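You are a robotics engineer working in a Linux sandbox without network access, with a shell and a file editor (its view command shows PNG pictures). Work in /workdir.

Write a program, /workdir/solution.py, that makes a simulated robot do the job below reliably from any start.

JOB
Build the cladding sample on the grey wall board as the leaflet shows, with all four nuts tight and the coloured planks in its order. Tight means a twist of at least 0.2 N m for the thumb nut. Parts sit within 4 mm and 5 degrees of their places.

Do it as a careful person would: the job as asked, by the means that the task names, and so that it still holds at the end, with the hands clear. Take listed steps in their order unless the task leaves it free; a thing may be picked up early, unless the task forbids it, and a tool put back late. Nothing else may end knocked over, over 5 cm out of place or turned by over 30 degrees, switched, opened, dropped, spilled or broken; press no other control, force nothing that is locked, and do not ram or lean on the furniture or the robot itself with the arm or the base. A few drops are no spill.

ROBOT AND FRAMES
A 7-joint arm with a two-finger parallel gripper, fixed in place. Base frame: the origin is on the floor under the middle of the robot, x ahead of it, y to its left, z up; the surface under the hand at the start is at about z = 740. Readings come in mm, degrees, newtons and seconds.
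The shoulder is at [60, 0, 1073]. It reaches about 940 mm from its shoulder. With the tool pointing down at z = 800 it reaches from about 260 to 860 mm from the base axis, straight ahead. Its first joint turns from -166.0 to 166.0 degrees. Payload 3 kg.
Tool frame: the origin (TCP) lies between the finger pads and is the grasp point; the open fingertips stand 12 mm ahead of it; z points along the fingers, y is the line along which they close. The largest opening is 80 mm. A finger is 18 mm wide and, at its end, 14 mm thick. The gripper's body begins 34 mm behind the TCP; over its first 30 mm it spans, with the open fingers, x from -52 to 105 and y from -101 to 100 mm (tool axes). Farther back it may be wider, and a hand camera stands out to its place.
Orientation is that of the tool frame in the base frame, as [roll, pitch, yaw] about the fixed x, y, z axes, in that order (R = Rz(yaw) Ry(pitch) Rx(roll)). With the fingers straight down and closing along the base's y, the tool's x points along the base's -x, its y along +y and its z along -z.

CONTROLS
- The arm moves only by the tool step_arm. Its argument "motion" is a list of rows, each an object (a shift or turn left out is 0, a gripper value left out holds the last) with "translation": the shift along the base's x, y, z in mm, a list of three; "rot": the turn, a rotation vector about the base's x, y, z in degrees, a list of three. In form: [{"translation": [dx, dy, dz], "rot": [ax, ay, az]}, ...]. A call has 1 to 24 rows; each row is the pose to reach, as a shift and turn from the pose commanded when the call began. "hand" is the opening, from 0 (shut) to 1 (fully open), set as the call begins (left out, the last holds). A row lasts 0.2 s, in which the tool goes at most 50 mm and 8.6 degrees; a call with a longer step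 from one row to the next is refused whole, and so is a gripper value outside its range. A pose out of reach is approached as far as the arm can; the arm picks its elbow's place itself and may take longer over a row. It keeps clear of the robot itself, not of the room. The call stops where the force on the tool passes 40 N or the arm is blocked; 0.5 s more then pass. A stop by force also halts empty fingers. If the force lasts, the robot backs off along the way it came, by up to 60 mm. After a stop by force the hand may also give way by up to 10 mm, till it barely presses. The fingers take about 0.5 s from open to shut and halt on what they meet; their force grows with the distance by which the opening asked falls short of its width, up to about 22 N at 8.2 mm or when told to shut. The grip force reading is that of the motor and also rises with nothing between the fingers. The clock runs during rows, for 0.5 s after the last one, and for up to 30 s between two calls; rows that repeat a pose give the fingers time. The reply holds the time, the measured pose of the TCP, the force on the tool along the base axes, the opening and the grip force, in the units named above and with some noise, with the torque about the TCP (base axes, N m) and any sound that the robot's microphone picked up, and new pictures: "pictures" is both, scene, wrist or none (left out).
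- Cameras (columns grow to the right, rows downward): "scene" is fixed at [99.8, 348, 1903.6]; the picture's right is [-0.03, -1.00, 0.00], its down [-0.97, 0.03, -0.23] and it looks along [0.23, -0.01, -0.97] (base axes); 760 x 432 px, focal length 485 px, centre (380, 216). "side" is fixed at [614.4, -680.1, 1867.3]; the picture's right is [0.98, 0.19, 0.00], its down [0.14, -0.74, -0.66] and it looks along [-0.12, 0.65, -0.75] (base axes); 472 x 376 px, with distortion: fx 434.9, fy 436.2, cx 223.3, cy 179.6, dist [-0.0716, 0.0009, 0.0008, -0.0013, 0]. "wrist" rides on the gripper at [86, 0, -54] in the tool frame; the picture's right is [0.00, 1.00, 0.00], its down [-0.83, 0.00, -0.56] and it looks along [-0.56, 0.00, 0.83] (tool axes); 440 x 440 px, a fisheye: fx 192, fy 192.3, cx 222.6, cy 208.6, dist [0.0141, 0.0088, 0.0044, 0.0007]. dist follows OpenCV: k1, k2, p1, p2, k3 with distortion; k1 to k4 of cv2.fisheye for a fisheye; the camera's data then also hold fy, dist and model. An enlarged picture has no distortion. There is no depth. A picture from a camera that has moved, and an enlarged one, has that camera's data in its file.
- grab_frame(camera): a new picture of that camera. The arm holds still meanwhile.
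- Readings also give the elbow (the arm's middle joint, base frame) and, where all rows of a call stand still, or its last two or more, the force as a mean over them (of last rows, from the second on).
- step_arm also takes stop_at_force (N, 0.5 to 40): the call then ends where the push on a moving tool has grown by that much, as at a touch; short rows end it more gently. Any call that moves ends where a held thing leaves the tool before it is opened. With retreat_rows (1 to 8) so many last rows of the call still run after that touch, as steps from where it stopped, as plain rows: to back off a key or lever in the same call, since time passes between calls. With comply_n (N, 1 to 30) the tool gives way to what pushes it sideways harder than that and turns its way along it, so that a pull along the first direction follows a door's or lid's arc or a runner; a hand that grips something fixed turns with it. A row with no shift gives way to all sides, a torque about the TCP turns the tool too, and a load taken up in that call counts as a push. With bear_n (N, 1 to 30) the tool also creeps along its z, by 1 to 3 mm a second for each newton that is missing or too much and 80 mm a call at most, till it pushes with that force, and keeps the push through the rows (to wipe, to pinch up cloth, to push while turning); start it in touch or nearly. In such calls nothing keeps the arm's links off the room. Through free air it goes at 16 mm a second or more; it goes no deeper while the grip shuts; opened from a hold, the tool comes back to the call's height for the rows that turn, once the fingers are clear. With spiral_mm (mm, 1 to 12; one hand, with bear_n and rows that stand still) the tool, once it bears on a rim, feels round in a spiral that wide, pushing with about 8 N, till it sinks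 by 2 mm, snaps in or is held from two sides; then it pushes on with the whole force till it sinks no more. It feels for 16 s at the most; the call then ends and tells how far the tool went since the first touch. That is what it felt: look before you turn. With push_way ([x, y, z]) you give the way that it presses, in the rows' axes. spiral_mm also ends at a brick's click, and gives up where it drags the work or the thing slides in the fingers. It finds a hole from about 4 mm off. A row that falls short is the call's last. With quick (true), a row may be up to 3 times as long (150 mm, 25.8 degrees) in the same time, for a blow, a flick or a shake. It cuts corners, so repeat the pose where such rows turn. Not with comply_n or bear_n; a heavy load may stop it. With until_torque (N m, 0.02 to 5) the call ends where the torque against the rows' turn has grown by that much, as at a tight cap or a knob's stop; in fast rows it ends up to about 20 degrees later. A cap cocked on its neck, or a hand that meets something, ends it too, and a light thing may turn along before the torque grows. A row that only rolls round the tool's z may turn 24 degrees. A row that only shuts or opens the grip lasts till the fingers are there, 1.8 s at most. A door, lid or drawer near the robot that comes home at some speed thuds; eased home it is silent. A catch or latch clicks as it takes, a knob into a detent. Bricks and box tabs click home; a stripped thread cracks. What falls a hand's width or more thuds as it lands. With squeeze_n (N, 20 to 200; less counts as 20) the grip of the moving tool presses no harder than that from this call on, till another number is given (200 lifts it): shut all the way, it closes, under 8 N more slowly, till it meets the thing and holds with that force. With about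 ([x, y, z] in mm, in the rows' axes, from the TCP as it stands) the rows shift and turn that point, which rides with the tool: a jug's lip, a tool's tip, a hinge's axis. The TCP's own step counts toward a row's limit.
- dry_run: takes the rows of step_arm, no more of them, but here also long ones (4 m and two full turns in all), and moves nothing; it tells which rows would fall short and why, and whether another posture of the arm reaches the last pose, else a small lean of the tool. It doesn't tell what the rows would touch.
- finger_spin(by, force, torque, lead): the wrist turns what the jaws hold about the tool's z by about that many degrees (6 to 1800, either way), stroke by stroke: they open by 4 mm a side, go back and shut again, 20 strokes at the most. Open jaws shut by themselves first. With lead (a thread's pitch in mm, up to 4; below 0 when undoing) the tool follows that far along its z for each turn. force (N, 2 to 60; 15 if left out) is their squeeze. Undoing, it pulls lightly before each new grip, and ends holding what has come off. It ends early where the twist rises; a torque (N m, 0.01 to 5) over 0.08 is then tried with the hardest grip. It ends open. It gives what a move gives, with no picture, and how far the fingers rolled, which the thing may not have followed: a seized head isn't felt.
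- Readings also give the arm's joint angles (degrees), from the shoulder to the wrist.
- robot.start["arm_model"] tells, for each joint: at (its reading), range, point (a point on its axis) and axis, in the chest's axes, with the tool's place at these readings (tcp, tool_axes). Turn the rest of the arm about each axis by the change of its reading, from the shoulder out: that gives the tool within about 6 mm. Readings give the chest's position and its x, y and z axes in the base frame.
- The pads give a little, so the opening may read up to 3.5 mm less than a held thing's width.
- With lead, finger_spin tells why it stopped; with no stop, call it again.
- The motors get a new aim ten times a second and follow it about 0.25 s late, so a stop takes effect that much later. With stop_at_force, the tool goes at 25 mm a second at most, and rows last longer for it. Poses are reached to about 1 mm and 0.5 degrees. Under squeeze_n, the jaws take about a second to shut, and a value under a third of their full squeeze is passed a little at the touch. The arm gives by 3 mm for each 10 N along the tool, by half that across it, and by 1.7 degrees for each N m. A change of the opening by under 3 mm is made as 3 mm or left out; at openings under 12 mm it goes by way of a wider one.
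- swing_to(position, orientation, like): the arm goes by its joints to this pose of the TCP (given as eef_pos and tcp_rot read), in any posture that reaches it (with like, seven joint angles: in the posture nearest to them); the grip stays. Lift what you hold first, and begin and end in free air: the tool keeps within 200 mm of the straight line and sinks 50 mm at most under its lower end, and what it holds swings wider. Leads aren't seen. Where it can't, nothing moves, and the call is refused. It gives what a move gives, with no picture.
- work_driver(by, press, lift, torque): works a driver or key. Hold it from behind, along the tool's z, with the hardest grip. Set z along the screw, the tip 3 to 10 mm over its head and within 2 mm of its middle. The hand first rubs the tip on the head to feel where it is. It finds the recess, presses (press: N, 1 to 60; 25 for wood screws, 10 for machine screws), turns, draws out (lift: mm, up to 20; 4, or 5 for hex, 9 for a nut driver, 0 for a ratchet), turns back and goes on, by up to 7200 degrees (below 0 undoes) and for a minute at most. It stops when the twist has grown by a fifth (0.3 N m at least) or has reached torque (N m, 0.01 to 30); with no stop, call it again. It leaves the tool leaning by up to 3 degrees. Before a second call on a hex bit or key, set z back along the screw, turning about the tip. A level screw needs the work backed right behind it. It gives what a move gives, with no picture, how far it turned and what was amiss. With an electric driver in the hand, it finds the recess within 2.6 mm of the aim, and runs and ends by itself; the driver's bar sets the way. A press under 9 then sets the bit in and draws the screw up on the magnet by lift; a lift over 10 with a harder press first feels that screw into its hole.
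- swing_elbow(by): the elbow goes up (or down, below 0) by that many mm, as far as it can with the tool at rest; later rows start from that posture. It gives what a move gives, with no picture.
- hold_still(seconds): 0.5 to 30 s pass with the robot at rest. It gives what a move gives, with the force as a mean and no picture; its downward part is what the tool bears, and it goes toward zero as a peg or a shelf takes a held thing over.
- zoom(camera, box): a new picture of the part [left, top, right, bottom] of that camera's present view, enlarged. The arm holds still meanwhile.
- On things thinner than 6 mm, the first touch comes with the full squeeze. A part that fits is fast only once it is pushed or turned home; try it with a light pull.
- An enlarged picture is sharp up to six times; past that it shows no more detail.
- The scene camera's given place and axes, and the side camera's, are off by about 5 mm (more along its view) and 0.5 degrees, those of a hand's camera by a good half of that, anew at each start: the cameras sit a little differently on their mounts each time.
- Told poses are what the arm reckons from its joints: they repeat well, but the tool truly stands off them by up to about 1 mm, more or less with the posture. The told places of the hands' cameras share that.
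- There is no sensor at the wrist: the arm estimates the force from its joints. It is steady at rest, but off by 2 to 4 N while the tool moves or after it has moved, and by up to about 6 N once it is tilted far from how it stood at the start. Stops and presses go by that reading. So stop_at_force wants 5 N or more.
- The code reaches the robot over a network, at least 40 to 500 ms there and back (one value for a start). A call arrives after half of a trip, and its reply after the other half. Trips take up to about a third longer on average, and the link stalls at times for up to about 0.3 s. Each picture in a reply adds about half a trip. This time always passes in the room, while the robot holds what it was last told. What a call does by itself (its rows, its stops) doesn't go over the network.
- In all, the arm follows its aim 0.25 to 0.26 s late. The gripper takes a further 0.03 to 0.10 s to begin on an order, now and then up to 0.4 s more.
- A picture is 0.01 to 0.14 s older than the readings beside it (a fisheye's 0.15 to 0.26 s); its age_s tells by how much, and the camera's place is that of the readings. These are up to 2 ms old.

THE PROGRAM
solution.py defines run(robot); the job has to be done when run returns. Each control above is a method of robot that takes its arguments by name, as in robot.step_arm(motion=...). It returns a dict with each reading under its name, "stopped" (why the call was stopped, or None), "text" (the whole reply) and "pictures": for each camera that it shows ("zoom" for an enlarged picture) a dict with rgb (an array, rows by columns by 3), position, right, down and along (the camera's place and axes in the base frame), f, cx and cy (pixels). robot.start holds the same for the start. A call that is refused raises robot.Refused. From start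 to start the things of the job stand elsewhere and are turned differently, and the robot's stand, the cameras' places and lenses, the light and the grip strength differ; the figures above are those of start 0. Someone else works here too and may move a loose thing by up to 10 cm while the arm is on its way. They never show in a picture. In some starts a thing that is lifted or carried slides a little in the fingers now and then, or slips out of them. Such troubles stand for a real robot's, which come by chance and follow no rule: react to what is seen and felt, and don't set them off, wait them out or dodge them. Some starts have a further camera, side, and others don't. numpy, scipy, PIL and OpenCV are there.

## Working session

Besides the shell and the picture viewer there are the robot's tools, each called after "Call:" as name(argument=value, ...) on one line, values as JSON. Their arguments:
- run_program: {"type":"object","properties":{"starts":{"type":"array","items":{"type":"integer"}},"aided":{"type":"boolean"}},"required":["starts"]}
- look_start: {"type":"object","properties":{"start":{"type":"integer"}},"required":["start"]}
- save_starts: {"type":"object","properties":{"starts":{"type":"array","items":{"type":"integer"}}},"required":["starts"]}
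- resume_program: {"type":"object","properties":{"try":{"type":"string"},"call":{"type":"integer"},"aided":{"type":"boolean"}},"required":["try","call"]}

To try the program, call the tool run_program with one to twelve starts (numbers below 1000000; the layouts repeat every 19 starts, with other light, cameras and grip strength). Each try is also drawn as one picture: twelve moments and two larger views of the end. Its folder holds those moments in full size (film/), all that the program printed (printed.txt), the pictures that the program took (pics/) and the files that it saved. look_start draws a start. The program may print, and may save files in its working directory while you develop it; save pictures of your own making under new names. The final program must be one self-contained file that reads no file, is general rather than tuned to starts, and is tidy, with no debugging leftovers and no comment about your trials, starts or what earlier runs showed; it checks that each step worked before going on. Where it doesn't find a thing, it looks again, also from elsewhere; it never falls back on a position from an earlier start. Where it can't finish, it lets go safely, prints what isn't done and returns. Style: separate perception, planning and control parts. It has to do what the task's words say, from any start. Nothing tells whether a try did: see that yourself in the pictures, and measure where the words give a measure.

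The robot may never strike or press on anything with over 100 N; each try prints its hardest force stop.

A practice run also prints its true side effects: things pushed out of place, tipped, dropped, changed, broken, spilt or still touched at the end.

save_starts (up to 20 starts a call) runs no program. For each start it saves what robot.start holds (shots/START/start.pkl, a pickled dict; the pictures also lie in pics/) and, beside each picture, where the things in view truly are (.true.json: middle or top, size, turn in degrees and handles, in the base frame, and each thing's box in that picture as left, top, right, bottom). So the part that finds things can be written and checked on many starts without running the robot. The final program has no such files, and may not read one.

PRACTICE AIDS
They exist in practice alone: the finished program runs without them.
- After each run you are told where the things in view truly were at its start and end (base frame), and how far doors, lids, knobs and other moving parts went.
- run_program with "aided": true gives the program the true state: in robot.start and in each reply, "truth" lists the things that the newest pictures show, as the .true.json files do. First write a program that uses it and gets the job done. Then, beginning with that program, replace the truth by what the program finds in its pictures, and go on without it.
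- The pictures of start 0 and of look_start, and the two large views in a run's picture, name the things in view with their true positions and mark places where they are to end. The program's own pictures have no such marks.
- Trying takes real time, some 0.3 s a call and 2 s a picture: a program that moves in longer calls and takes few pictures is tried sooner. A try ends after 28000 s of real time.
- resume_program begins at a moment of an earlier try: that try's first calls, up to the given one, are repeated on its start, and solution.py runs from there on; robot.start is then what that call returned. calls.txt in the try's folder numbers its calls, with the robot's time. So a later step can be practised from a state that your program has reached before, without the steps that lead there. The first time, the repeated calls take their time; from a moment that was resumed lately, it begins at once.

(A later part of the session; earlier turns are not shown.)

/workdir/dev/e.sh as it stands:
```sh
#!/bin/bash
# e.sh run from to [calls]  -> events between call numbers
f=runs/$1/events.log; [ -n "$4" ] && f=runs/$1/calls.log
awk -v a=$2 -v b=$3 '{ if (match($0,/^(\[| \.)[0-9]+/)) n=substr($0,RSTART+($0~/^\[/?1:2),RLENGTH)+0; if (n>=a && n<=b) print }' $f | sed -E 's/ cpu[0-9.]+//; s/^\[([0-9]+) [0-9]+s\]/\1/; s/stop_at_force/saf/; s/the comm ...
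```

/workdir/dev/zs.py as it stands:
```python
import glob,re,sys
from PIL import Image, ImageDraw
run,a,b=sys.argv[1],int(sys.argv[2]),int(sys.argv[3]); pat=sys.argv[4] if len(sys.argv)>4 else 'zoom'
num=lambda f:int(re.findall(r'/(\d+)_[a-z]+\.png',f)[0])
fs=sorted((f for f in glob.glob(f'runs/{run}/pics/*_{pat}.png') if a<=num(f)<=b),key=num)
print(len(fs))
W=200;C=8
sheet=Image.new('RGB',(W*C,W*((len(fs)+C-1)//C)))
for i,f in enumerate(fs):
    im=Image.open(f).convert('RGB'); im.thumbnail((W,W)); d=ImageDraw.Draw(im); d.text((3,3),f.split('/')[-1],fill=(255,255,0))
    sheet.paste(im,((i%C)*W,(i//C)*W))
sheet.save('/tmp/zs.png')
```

```bash
cd /workdir; grep -E "SETBACK|FOUND|plan |rescue|GIVEUP" runs/048_start57/events.log | cut -c1-200 | tail -60
```

```text
[881 1366s] plan thumb nut seat c0.6 tilt-0 tw162 s0.31 w27 p6.0 at 200.9 252.0 740.0 42.6 447.0 236.2 784.0 -135.0 cpu0.0
[887 1375s] plan thumb nut seat c0.4 tilt-0 tw149 s0.30 w27 p6.0 at 201.6 252.6 740.0 -0.1 447.0 236.2 784.0 -165.0 cpu0.0
[893 1379s] plan thumb nut seat c0.3 tilt-0 tw149 s0.30 w27 p6.0 at 201.7 252.4 740.0 -0.3 447.0 236.2 784.0 -165.0 cpu0.0
[902 1390s] SETBACK the fingers did not get hold of the thumb nut at 201.7 252.4 740.0 0.0 0.0 -0.3
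[929 1422s] FOUND thumb nut m0.85 mid[201.0 252.2 748.5] up[-0.0 0.0 10.0] stands True cpu3.3
[929 1422s] plan thumb nut seat c0.5 tilt-0 tw140 s0.31 w27 p6.0 at 201.0 252.2 740.0 -69.2 447.0 236.2 784.0 135.0 cpu0.0
[935 1431s] plan thumb nut seat c0.4 tilt-0 tw150 s0.30 w27 p6.0 at 201.6 252.5 740.0 0.4 447.0 236.2 784.0 -165.0 cpu0.0
[944 1443s] SETBACK the fingers did not get hold of the thumb nut at 201.6 252.5 740.0 0.0 0.0 0.4
[971 1474s] FOUND thumb nut m0.84 mid[201.0 252.1 748.5] up[-0.0 0.0 10.0] stands True cpu3.1
[971 1474s] plan thumb nut seat c0.5 tilt-0 tw140 s0.31 w27 p6.0 at 201.0 252.1 740.0 50.7 447.0 236.2 784.0 -105.0 cpu0.0
[977 1483s] plan thumb nut seat c0.4 tilt-0 tw150 s0.30 w27 p6.0 at 201.9 252.5 740.0 0.8 447.0 236.2 784.0 -165.0 cpu0.0
[983 1487s] plan thumb nut seat c0.3 tilt-0 tw150 s0.30 w27 p6.0 at 201.6 252.3 740.0 1.1 447.0 236.2 784.0 -165.0 cpu0.0
[992 1498s] SETBACK the fingers did not get hold of the thumb nut at 201.6 252.3 740.0 0.0 0.0 1.1
[1019 1530s] FOUND thumb nut m0.86 mid[201.0 252.3 748.5] up[-0.0 0.0 10.0] stands True cpu3.4
[1019 1530s] plan thumb nut seat c0.5 tilt-0 tw154 s0.31 w27 p6.0 at 201.0 252.3 740.0 -25.1 447.0 236.2 784.0 165.0 cpu0.0
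[1025 1539s] plan thumb nut seat c0.4 tilt-0 tw150 s0.30 w27 p6.0 at 201.6 252.5 740.0 0.5 447.0 236.2 784.0 -165.0 cpu0.0
[1034 1550s] SETBACK the fingers did not get hold of the thumb nut at 201.6 252.5 740.0 0.0 0.0 0.5
[1061 1581s] FOUND thumb nut m0.86 mid[201.0 252.3 748.5] up[-0.0 0.0 10.0] stands True cpu3.5
[1061 1581s] plan thumb nut seat c0.5 tilt-0 tw158 s0.31 w27 p6.0 at 201.0 252.3 740.0 9.2 447.0 236.2 784.0 -165.0 cpu0.0
[1067 1590s] plan thumb nut seat c0.4 tilt-0 tw149 s0.30 w27 p6.0 at 201.6 252.7 740.0 -0.3 447.0 236.2 784.0 -165.0 cpu0.0
[1076 1602s] SETBACK the fingers did not get hold of the thumb nut at 201.6 252.7 740.0 0.0 0.0 -0.3
[1103 1633s] FOUND thumb nut m0.85 mid[200.6 252.2 748.5] up[-0.0 0.0 10.0] stands True cpu3.3
[1103 1633s] plan thumb nut seat c0.5 tilt-0 tw139 s0.31 w27 p6.0 at 200.6 252.2 740.0 -10.5 447.0 236.2 784.0 -165.0 cpu0.0
[1109 1642s] plan thumb nut seat c0.4 tilt-0 tw148 s0.30 w27 p6.0 at 201.6 252.4 740.0 -0.9 447.0 236.2 784.0 -165.0 cpu0.0
[1118 1653s] SETBACK the fingers did not get hold of the thumb nut at 201.6 252.4 740.0 0.0 0.0 -0.9
[1144 1684s] FOUND thumb nut m0.84 mid[201.0 252.4 748.5] up[-0.0 0.0 10.0] stands True cpu3.4
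[1144 1684s] plan thumb nut seat c0.5 tilt-0 tw152 s0.31 w27 p6.0 at 201.0 252.4 740.0 -57.1 447.0 236.2 784.0 135.0 cpu0.0
[1150 1693s] plan thumb nut seat c0.3 tilt-0 tw151 s0.30 w27 p6.0 at 201.8 252.6 740.0 2.1 447.0 236.2 784.0 -165.0 cpu0.0
[1159 1704s] SETBACK the fingers did not get hold of the thumb nut at 201.8 252.6 740.0 0.0 0.0 2.1
[1185 1735s] FOUND thumb nut m0.85 mid[201.0 252.5 748.5] up[-0.0 0.0 10.0] stands True cpu3.5
[1185 1735s] plan thumb nut seat c0.5 tilt-0 tw149 s0.31 w27 p6.0 at 201.0 252.5 740.0 -59.8 447.0 236.2 784.0 135.0 cpu0.0
[1191 1744s] plan thumb nut seat c0.3 tilt-0 tw151 s0.30 w27 p6.0 at 201.6 252.7 740.0 1.9 447.0 236.2 784.0 -165.0 cpu0.0
[1200 1756s] SETBACK the fingers did not get hold of the thumb nut at 201.6 252.7 740.0 0.0 0.0 1.9
[1227 1788s] FOUND thumb nut m0.85 mid[200.9 252.2 748.5] up[-0.0 0.0 10.0] stands True cpu3.5
[1227 1788s] plan thumb nut seat c0.5 tilt-0 tw151 s0.31 w27 p6.0 at 200.9 252.2 740.0 1.8 447.0 236.2 784.0 -165.0 cpu0.0
[1233 1797s] plan thumb nut seat c0.3 tilt-0 tw149 s0.30 w27 p6.0 at 201.6 252.4 740.0 -0.3 447.0 236.2 784.0 -165.0 cpu0.0
[1242 1808s] SETBACK the fingers did not get hold of the thumb nut at 201.6 252.4 740.0 0.0 0.0 -0.3
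[1269 1840s] FOUND thumb nut m0.85 mid[201.2 252.5 748.5] up[-0.0 0.0 10.0] stands True cpu3.8
[1269 1840s] plan thumb nut seat c0.5 tilt-0 tw158 s0.30 w27 p6.0 at 201.2 252.5 740.0 -81.6 447.0 236.2 784.0 105.0 cpu0.0
[1275 1850s] plan thumb nut seat c0.4 tilt-0 tw149 s0.30 w27 p6.0 at 201.6 252.7 740.0 -0.2 447.0 236.2 784.0 -165.0 cpu0.0
[1284 1862s] SETBACK the fingers did not get hold of the thumb nut at 201.6 252.7 740.0 0.0 0.0 -0.2
[1310 1892s] FOUND thumb nut m0.85 mid[200.8 252.4 748.5] up[-0.0 0.0 10.0] stands True cpu3.7
[1310 1892s] plan thumb nut seat c0.5 tilt-0 tw154 s0.31 w27 p6.0 at 200.8 252.4 740.0 -25.6 447.0 236.2 784.0 165.0 cpu0.0
[1316 1902s] plan thumb nut seat c0.4 tilt-0 tw149 s0.30 w27 p6.0 at 201.8 252.7 740.0 -0.3 447.0 236.2 784.0 -165.0 cpu0.0
[1325 1913s] SETBACK the fingers did not get hold of the thumb nut at 201.8 252.7 740.0 0.0 0.0 -0.3
[1351 1944s] FOUND thumb nut m0.85 mid[200.7 252.3 748.5] up[-0.0 0.0 10.0] stands True cpu3.5
[1351 1944s] plan thumb nut seat c0.5 tilt-0 tw142 s0.31 w27 p6.0 at 200.7 252.3 740.0 -7.2 447.0 236.2 784.0 -165.0 cpu0.0
[1357 1953s] plan thumb nut seat c0.4 tilt-0 tw149 s0.30 w27 p6.0 at 201.6 252.5 740.0 -0.3 447.0 236.2 784.0 -165.0 cpu0.0
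[1366 1964s] SETBACK the fingers did not get hold of the thumb nut at 201.6 252.5 740.0 0.0 0.0 -0.3
[1393 1996s] FOUND thumb nut m0.85 mid[200.9 252.4 748.5] up[-0.0 0.0 10.0] stands True cpu3.4
[1393 1996s] plan thumb nut seat c0.6 tilt-0 tw136 s0.31 w27 p6.0 at 200.9 252.4 740.0 -43.3 447.0 236.2 784.0 165.0 cpu0.0
[1399 2005s] plan thumb nut seat c0.4 tilt-0 tw149 s0.30 w27 p6.0 at 201.6 252.3 740.0 -0.8 447.0 236.2 784.0 -165.0 cpu0.0
[1405 2009s] plan thumb nut seat c0.3 tilt-0 tw149 s0.30 w27 p6.0 at 201.6 252.2 740.0 -0.6 447.0 236.2 784.0 -165.0 cpu0.0
[1414 2020s] SETBACK the fingers did not get hold of the thumb nut at 201.6 252.2 740.0 0.0 0.0 -0.6
[1441 2052s] FOUND thumb nut m0.85 mid[201.1 252.5 748.5] up[-0.0 0.0 10.0] stands True cpu3.6
[1441 2052s] plan thumb nut seat c0.5 tilt-0 tw141 s0.30 w27 p6.0 at 201.1 252.5 740.0 -67.8 447.0 236.2 784.0 135.0 cpu0.0
[1447 2061s] plan thumb nut seat c0.4 tilt-0 tw148 s0.30 w27 p6.0 at 201.7 252.5 740.0 -0.9 447.0 236.2 784.0 -165.0 cpu0.0
[1456 2072s] SETBACK the fingers did not get hold of the thumb nut at 201.7 252.5 740.0 0.0 0.0 -0.9
[1483 2104s] FOUND thumb nut m0.84 mid[201.1 252.5 748.5] up[-0.0 0.0 10.0] stands True cpu3.7
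[1483 2104s] GIVEUP Traceback (most recent call last):
```

```bash
cd /workdir; dev/e.sh 048_start57 840 905 calls | cut -c1-240 | head -90
```

```text
 .840  4 {'hand': 0.49} p[200.2, 252.8, 830.6] w39.1 g0 F[2.0, 0.0, 0.3] T0.15 q[112, -12, -64, 173, -41, 16, -110]  
 .841 swing_to 0 {'position': [200.44332025974836, 252.3934281536647, 830.4310068608726], 'orientation': [180.0, 0.0, 18.9267077333796], 'like': [94.90214115889556, -11.6, -42.73333333333333
swing 0.33 off 0.3/0.0 q[ 106.  -10.  -57.  174.  -36.   15. -114.]
 .842 swing_to 0 {'position': [200.44332025974836, 252.3934281536647, 830.4310068608726], 'orientation': [180.0, 0.0, 18.9267077333796], 'like': [83.65321173834334, -10.2, -28.5, 173.7, -18.
swing 0.50 off 0.3/0.0 q[ 106.  -10.  -57.  174.  -36.   15. -114.]
 .843 swing_to 0 {'position': [200.44332025974836, 252.3934281536647, 830.4310068608726], 'orientation': [180.0, 0.0, 18.9267077333796], 'like': [60.90642347668667, -10.2, 0.0, 173.7, 0.0, 1
swing 1.00 off 0.3/0.0 q[ 106.  -10.  -57.  174.  -36.   15. -114.]
844 take_in missing []
845 close thumb nut d[-0.1 0.0 0.0 -0.4] sup0.92 n172
845 plan thumb nut seat c0.4 tilt-0 tw148 s0.30 w27 p6.0 at 201.5 252.4 740.0 -1.1 447.0 236.2 784.0 -165.0
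 .846  3 {'hand': 0.49} p[201.4, 252.4, 830.3] w39.1 g0 F[1.9, -0.2, 0.5] T0.21 q[108, -10, -59, 174, -37, 15, -123]  
 .847 swing_to 0 {'position': [201.2162609533925, 252.31681617564672, 830.3410026241567], 'orientation': [180.0, 0.0, 28.554546494605596], 'like': [92.05506827944508, -10.5, -39.2, 173.5, -2
swing 0.33 off 0.2/0.1 q[ 105.  -10.  -56.  174.  -35.   14. -124.]
 .848 swing_to 0 {'position': [201.2162609533925, 252.31681617564672, 830.3410026241567], 'orientation': [180.0, 0.0, 28.554546494605596], 'like': [83.08260241916763, -10.0, -28.0, 173.7, -1
swing 0.50 off 0.1/0.1 q[ 106.  -10.  -56.  174.  -35.   14. -124.]
 .849 swing_to 0 {'position': [201.2162609533925, 252.31681617564672, 830.3410026241567], 'orientation': [180.0, 0.0, 28.554546494605596], 'like': [60.76520483833525, -10.0, 0.0, 173.7, 0.0,
swing 1.00 off 0.1/0.1 q[ 106.  -10.  -56.  174.  -35.   14. -124.]
 .850  10 {'saf': 10.0} p[201.3, 252.0, 809.8] w39.1 g0 F[2.3, 2.0, 1.0] T0.23 q[141, -3, -88, 174, -25, 7, -131]  
 .851  10 {'saf': 10.0} p[201.4, 251.9, 809.8] w39.1 g0 F[2.3, 2.1, 1.1] T0.22 q[141, -3, -88, 174, -25, 7, -131]  
851 feel False off[0.3 -0.4 49.4] w39.1
 .852  3 {'hand': 0.0} p[201.3, 252.0, 809.8] w0.0 g32 F[2.3, 2.0, 1.0] T0.22 q[141, -3, -88, 174, -25, 7, -131]  
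 .853  3 {'hand': 0.49} p[201.3, 252.0, 809.8] w39.1 g0 F[2.3, 2.0, 1.0] T0.23 q[141, -3, -88, 174, -25, 7, -131]  
 .854  5 {'saf': 20.0} p[201.0, 252.4, 834.7] w39.1 g0 F[3.4, -1.7, -2.0] T0.03 q[115, -15, -69, 172, -48, 19, -116]  
854 feel False off[-0.1 0.1 49.3] w39.1
854 SETBACK the fingers did not get hold of the thumb nut at 201.5 252.4 740.0 0.0 0.0 -1.1
 .855  3 {'saf': 20.0} p[200.8, 252.2, 846.2] w39.1 g0 F[0.6, -0.6, -0.7] T0.10 q[111, -20, -65, 172, -50, 24, -115]  
855 feel False off[-0.3 -0.1 48.8] w39.1
 .856  4  p[201.3, 251.8, 904.7] w39.1 g0 F[1.6, 0.7, -0.5] T-0.07 q[102, -40, -55, 172, -48, 44, -116]  
 .857  22 {'hand': 1.0} p[378.2, 299.9, 1039.7] w79.9 g0 F[3.2, 0.7, -1.5] T0.04 q[78, -20, -34, 142, -13, 56, 10]  
 .858 swing_to 0 {'position': [378.1948273873101, 299.8586290453161, 1040.161002779754], 'orientation': [179.94003148632203, -0.030062885709699144, -136.52016785959552], 'like': [60.90033344
swing 0.50 off 0.3/0.3 q[ 60. -18. -17. 142.  -6.  55.   4.]
 .859 swing_to 0 {'position': [378.1948273873101, 299.8586290453161, 1040.161002779754], 'orientation': [179.94003148632203, -0.030062885709699144, -136.52016785959552], 'like': [43.30066688
swing 1.00 off 0.3/0.2 q[ 42. -17.   1. 142.   0.  55.  -1.]
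 .861  6 {'hand': 1.0} p[205.2, 262.0, 930.5] w79.9 g0 F[2.5, 1.1, -1.6] T0.19 q[56, -31, 7, 172, 5, 39, -13]  
 .864  11 {'hand': 1.0} p[211.3, 251.0, 930.5] w79.9 g0 F[2.3, 2.2, 0.9] T0.15 q[41, -34, 24, 173, 20, 41, 55]  
 .865 swing_to 0 {'position': [211.6477940539675, 250.77291902869754, 930.4010027946323], 'orientation': [-179.99995086416027, 0.02999998467092046, 170.2876850062849], 'like': [49.8688707131
swing 0.50 off 0.5/0.1 q[ 48. -33.  14. 173.  12.  40.  61.]
 .866 swing_to 0 {'position': [211.6477940539675, 250.77291902869754, 930.4010027946323], 'orientation': [-179.99995086416027, 0.02999998467092046, 170.2876850062849], 'like': [58.8377414263
swing 1.00 off 0.3/0.2 q[ 57. -33.   3. 174.   2.  39.  67.]
 .869  22 {'hand': 1.0} p[192.3, 257.6, 930.5] w79.9 g0 F[3.8, 2.5, -0.1] T0.24 q[86, -37, -31, 173, -27, 43, -69]  
 .870 swing_to 0 {'position': [192.42749314775324, 257.5808820064015, 930.4010035736301], 'orientation': [-179.93997586282734, -0.029951651743255994, -29.59227839993136], 'like': [78.3971319
swing 0.33 off 0.2/0.1 q[ 79. -35. -21. 174. -19.  41. -75.]
 .871 swing_to 0 {'position': [192.42749314775324, 257.5808820064015, 930.4010035736301], 'orientation': [-179.93997586282734, -0.029951651743255994, -29.59227839993136], 'like': [70.8956979
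swing 0.50 off 0.1/0.1 q[ 79. -35. -21. 174. -19.  41. -75.]
 .872 swing_to 0 {'position': [192.42749314775324, 257.5808820064015, 930.4010035736301], 'orientation': [-179.93997586282734, -0.029951651743255994, -29.59227839993136], 'like': [62.7913959
swing 1.00 off 0.1/0.1 q[ 79. -35. -21. 174. -19.  41. -75.]
 .875  9 {'hand': 1.0} p[192.6, 246.6, 930.3] w79.9 g0 F[2.1, 1.4, 1.1] T0.10 q[92, -42, -40, 174, -36, 47, -124]  
 .876 swing_to 0 {'position': [192.56187502819589, 246.99205497211926, 930.3410027245773], 'orientation': [179.9999875161001, -0.029999999010476685, 30.347684982829332], 'like': [84.21933037
swing 0.25 off 0.4/0.2 q[  93.  -43.  -41.  174.  -37.   48. -123.]
 .877 swing_to 0 {'position': [192.56187502819589, 246.99205497211926, 930.3410027245773], 'orientation': [179.9999875161001, -0.029999999010476685, 30.347684982829332], 'like': [82.39244050
swing 0.33 off 0.4/0.2 q[  93.  -43.  -41.  174.  -37.   48. -123.]
 .878 swing_to 0 {'position': [192.56187502819589, 246.99205497211926, 930.3410027245773], 'orientation': [179.9999875161001, -0.029999999010476685, 30.347684982829332], 'like': [77.23866075
swing 0.50 off 0.4/0.2 q[  93.  -43.  -41.  174.  -37.   48. -123.]
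 .879 swing_to 0 {'position': [192.56187502819589, 246.99205497211926, 930.3410027245773], 'orientation': [179.9999875161001, -0.029999999010476685, 30.347684982829332], 'like': [61.77732150
swing 1.00 off 0.4/0.2 q[  93.  -43.  -41.  174.  -37.   48. -123.]
881 round at 201.5 252.4 740.0
881 FOUND thumb nut m0.84 mid[200.9 252.0 748.5] up[-0.0 0.0 10.0] stands True
881 take_in missing []
881 take_in missing []
881 ADVANCE thumb nut
881 plan thumb nut seat c0.6 tilt-0 tw162 s0.31 w27 p6.0 at 200.9 252.0 740.0 42.6 447.0 236.2 784.0 -135.0
 .882  4 {'hand': 0.49} p[200.7, 252.0, 830.1] w38.8 g0 F[1.3, 1.2, 2.9] T0.18 q[115, -13, -69, 173, -46, 16, -131]  
 .883 swing_to 0 {'position': [200.60455779720672, 251.86619824118722, 830.2810076640197], 'orientation': [-179.96992622615258, -0.05996306385205509, 42.2590329346434], 'like': [96.875839064
swing 0.33 off 0.4/0.2 q[ 106.  -10.  -57.  174.  -37.   14. -137.]
 .884 swing_to 0 {'position': [200.60455779720672, 251.86619824118722, 830.2810076640197], 'orientation': [-179.96992622615258, -0.05996306385205509, 42.2590329346434], 'like': [83.513758596
swing 0.50 off 0.5/0.2 q[ 106.  -10.  -57.  174.  -37.   14. -137.]
 .885 swing_to 0 {'position': [200.60455779720672, 251.86619824118722, 830.2810076640197], 'orientation': [-179.96992622615258, -0.05996306385205509, 42.2590329346434], 'like': [60.827517192
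swing 1.00 off 0.5/0.2 q[ 106.  -10.  -57.  174.  -37.   14. -137.]
886 take_in missing []
887 close thumb nut d[0.0 -0.0 0.0 -0.1] sup0.90 n172
887 plan thumb nut seat c0.4 tilt-0 tw149 s0.30 w27 p6.0 at 201.6 252.6 740.0 -0.1 447.0 236.2 784.0 -165.0
 .888  3 {'hand': 0.49} p[201.1, 251.8, 830.4] w38.8 g0 F[0.0, 1.5, -0.4] T0.19 q[104, -10, -54, 174, -35, 15, -126]  
 .889 swing_to 0 {'position': [201.1616261620941, 252.26746002032473, 830.371004866982], 'orientation': [179.8800000051057, 5.671469279145413e-05, 29.554158520692155], 'like': [89.5899588690
swing 0.33 off 0.5/0.3 q[ 104.  -10.  -54.  174.  -35.   15. -126.]
 .890 swing_to 0 {'position': [201.1616261620941, 252.26746002032473, 830.371004866982], 'orientation': [179.8800000051057, 5.671469279145413e-05, 29.554158520692155], 'like': [82.3849383036
swing 0.50 off 0.5/0.3 q[ 104.  -10.  -54.  174.  -35.   15. -126.]
 .891 swing_to 0 {'position': [201.1616261620941, 252.26746002032473, 830.371004866982], 'orientation': [179.8800000051057, 5.671469279145413e-05, 29.554158520692155], 'like': [60.7698766072
swing 1.00 off 0.5/0.3 q[ 104.  -10.  -54.  174.  -35.   15. -126.]
892 take_in missing []
893 close thumb nut d[0.1 -0.2 0.0 -0.2] sup0.90 n173
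893 plan thumb nut seat c0.3 tilt-0 tw149 s0.30 w27 p6.0 at 201.7 252.4 740.0 -0.3 447.0 236.2 784.0 -165.0
 .894  2 {'hand': 0.49} p[201.2, 252.7, 830.5] w38.8 g0 F[1.0, 0.6, 0.0] T0.17 q[104, -10, -54, 174, -34, 14, -126]  
 .895 swing_to 0 {'position': [201.28690161153335, 252.38353402639163, 830.401003664514], 'orientation': [-179.96990146210914, -0.059950664923303386, 29.411724202770767], 'like': [89.6531495
swing 0.33 off 0.3/0.2 q[ 104.  -10.  -54.  174.  -34.   14. -126.]
 .896 swing_to 0 {'position': [201.28690161153335, 252.38353402639163, 830.401003664514], 'orientation': [-179.96990146210914, -0.059950664923303386, 29.411724202770767], 'like': [82.4297242
swing 0.50 off 0.4/0.2 q[ 104.  -10.  -54.  174.  -34.   14. -126.]
 .897 swing_to 0 {'position': [201.28690161153335, 252.38353402639163, 830.401003664514], 'orientation': [-179.96990146210914, -0.059950664923303386, 29.411724202770767], 'like': [60.7594485
swing 1.00 off 0.3/0.2 q[ 104.  -10.  -54.  174.  -34.   14. -126.]
 .898  11 {'saf': 10.0} p[201.8, 252.3, 809.0] w38.8 g0 F[2.1, -0.7, 1.4] T0.22 q[145, -3, -92, 174, -24, 7, -132]  
 .899  10 {'saf': 10.0} p[201.8, 252.2, 808.9] w38.8 g0 F[2.1, -0.7, 1.4] T0.21 q[145, -3, -92, 174, -24, 7, -132]  
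```

```bash
cd /workdir; grep -n "missing" runs/048_start63/events.log | head -30 | cut -c1-200; python3 dev/zs.py 048_start63 115 135; cat src/28_bench.py
```

```text
1:[29 54s] take_in cpu3.9 missing ['bracket']
2:[29 54s] take_in cpu2.5 missing []
3:[29 54s] take_in cpu2.4 missing []
6:[32 70s] take_in cpu0.8 missing []
19:[51 106s] take_in cpu0.6 missing []
29:[84 162s] take_in cpu1.5 missing []
30:[84 162s] take_in cpu1.5 missing ['rail']
46:[119 232s] take_in cpu1.6 missing ['rail']
47:[119 232s] take_in cpu1.5 missing ['rail']
50:[121 243s] take_in cpu0.9 missing ['rail']
59:[145 286s] take_in cpu1.3 missing ['rail']
60:[145 286s] take_in cpu1.7 missing ['rail']
63:[147 297s] take_in cpu0.8 missing ['rail']
72:[171 340s] take_in cpu1.3 missing ['rail']
73:[171 340s] take_in cpu1.5 missing ['rail']
76:[173 351s] take_in cpu0.8 missing ['rail']
85:[197 394s] take_in cpu1.7 missing ['rail']
86:[197 394s] take_in cpu1.5 missing ['rail']
89:[199 406s] take_in cpu0.9 missing ['rail']
98:[223 449s] take_in cpu1.4 missing ['rail']
99:[223 449s] take_in cpu1.7 missing ['rail']
102:[225 460s] take_in cpu1.0 missing ['rail']
111:[249 503s] take_in cpu1.3 missing ['rail']
112:[249 503s] take_in cpu1.6 missing ['rail']
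115:[251 514s] take_in cpu0.9 missing ['rail']
124:[275 557s] take_in cpu1.4 missing ['rail']
125:[275 557s] take_in cpu1.4 missing ['rail']
128:[277 568s] take_in cpu1.0 missing ['rail']
137:[301 610s] take_in cpu1.4 missing ['rail']
138:[301 610s] take_in cpu1.6 missing ['rail']
2


# ======================================================================================
# Perception: what is known about the bench
# ======================================================================================


@dataclass
class Bench:
    """The table and what is on it. The poses of fitted parts are in the board's frame. Mislaid
    parts lie somewhere near their poses; vanished ones were last seen at theirs. Holds that
    missed a fallen part are counted by its kind and their width."""

    table: Table
    board: np.ndarray = None
    leaflet: np.ndarray = None
    loose: list = field(default_factory=list)
    fitted: list = field(default_factory=list)
    mislaid: list = field(default_factory=list)
    vanished: list = field(default_factory=list)
    missed_holds: Counter = field(default_factory=Counter)

    @property
    def hub(self):
        """A point over the table with room all round, where the arm is at ease."""
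        return SHOULDER + 450.0 * direction(bearing(self.table.pose[:3, 3] - SHOULDER))

    def footprints(self):
        foot = self.leaflet @ inverse(LEAFLET_LEAN) @ shift(y=50.0)
        return [Table(self.board, BOARD.blocks[0, [1, 3]]), Table(foot, np.array([210.0, 50.0]))]

    def assembly(self):
        return Group([(np.eye(4), BOARD)] + [(part.pose, part.kind.shape) for part in self.fitted])

    def fitted_solids(self):
        return [(self.board @ part.pose, part.kind.shape.hull) for part in self.fitted]

    def things(self):
        """All that is known to be on the table, as (pose, shape)."""
        return ([(self.board, BOARD), (self.leaflet, LEAFLET)]
                + [(self.board @ part.pose, part.kind.shape) for part in self.fitted]
                + [(part.pose, part.kind.shape) for part in self.loose])

    def fallen(self):
        return sorted((part for part in self.loose if not part.stands), key=lambda part: -part.middle[2])

    def screens(self):
        """What hides the table from view."""
        fixed = [(self.board, BOARD.blocks), (self.leaflet, LEAFLET.hull)]
        return [solid for solid in fixed if solid[0] is not None] + self.fitted_solids()

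    def obstacles(self, without=()):
        """All that is in the hand's way. The tops of table and board count as a little lower
        than they are, for the fingers must come close to them."""
        x, y = self.table.half
        walls = {(-1, 0): (-x - 200, -x + 8, -y - 900, y), (1, 0): (x - 8, x + 200, -y - 900, y),
                 (0, 1): (-x - 900, x + 900, y - 8, y + 200)}
        room = [(-x, x, -y, y, -200, -3)] + [(*walls[side], -200, 1200) for side in self.table.walls]
        placed = [(self.table.pose, np.array(room, float))]
        if self.board is not None:
            placed.append((self.board, np.vstack([BOARD.hull[0] - (0, 0, 0, 0, 0, 3), BOARD.hull[1:]])))
        if self.leaflet is not None:
            placed.append((self.leaflet, LEAFLET.hull + (-6, 6, 0, 6, 0, 3)))
        return Boxes(placed + self.fitted_solids()
                     + [part.solid for part in self.loose if part not in without])

    def of_kind(self, kind):
        return [part for part in self.loose if part.kind is kind]

    def unfitted(self, kind):
        return kind.count - sum(part.kind is kind for part in self.fitted)

    def missing(self):
        return [kind for kind in KIT if len(self.of_kind(kind)) < self.unfitted(kind)]

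    def lost(self, kind):
        """The last sightings of parts of this kind that were lost afterwards, the latest first."""
        return [part for part in self.mislaid + self.vanished[::-1] if part.kind is kind]

    def forget(self, part):
        self.loose.remove(part)
        self.vanished.append(part)

    def mislay(self, part):
        self.loose = [other for other in self.loose if other is not part]
        self.mislaid.append(part)

    def doubt(self, part):
        """Ceases to count on a part that is posed in the board's frame."""
        self.fitted = [other for other in self.fitted if other is not part]
        self.mislay(Part(part.kind, self.board @ part.pose))

    def take_in(self, view):
        """Brings the parts that stand on the table up to date with a whole wrist picture."""
        overhead = Overhead(view, self.screens() + [part.solid for part in self.fallen()])
        for part in [part for part in self.loose if part.stands and _shows_gone(overhead, part)]:
            self.forget(part)
        seen = find_parts(overhead, self.table, [kind for kind in KIT if self.unfitted(kind)])
        for part in seen:
            rivals = [other for other in self.loose if other.stands and part.overlaps(other)]
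            if all(_outranks(overhead, part, rival) for rival in rivals):
                self.loose = [other for other in self.loose if other not in rivals] + [part]
        for kind in KIT:
            ranked = sorted(self.of_kind(kind),
                            key=lambda part: (part.stands, -part.match - 0.2 * (part in seen)))
            self.loose = [part for part in self.loose if part not in ranked[self.unfitted(kind):]]


def _body_points(part):
    stencil = upright_stencil(part.kind)
    return transform(part.pose @ inverse(stencil.rest), stencil.inside)


def _shows_gone(overhead, part):
    return overhead.is_near(part.middle) and overhead.share('table', _body_points(part)) > 0.45


def _outranks(overhead, part, rival):
    """Whether a new sighting is to replace an older one at the same place."""
    if overhead.share('table', _body_points(rival)) > overhead.share('table', _body_points(part)) + 0.08:
        return True
    return part.match * part.detail ** 0.5 > 0.85 * rival.match * rival.detail ** 0.5
```

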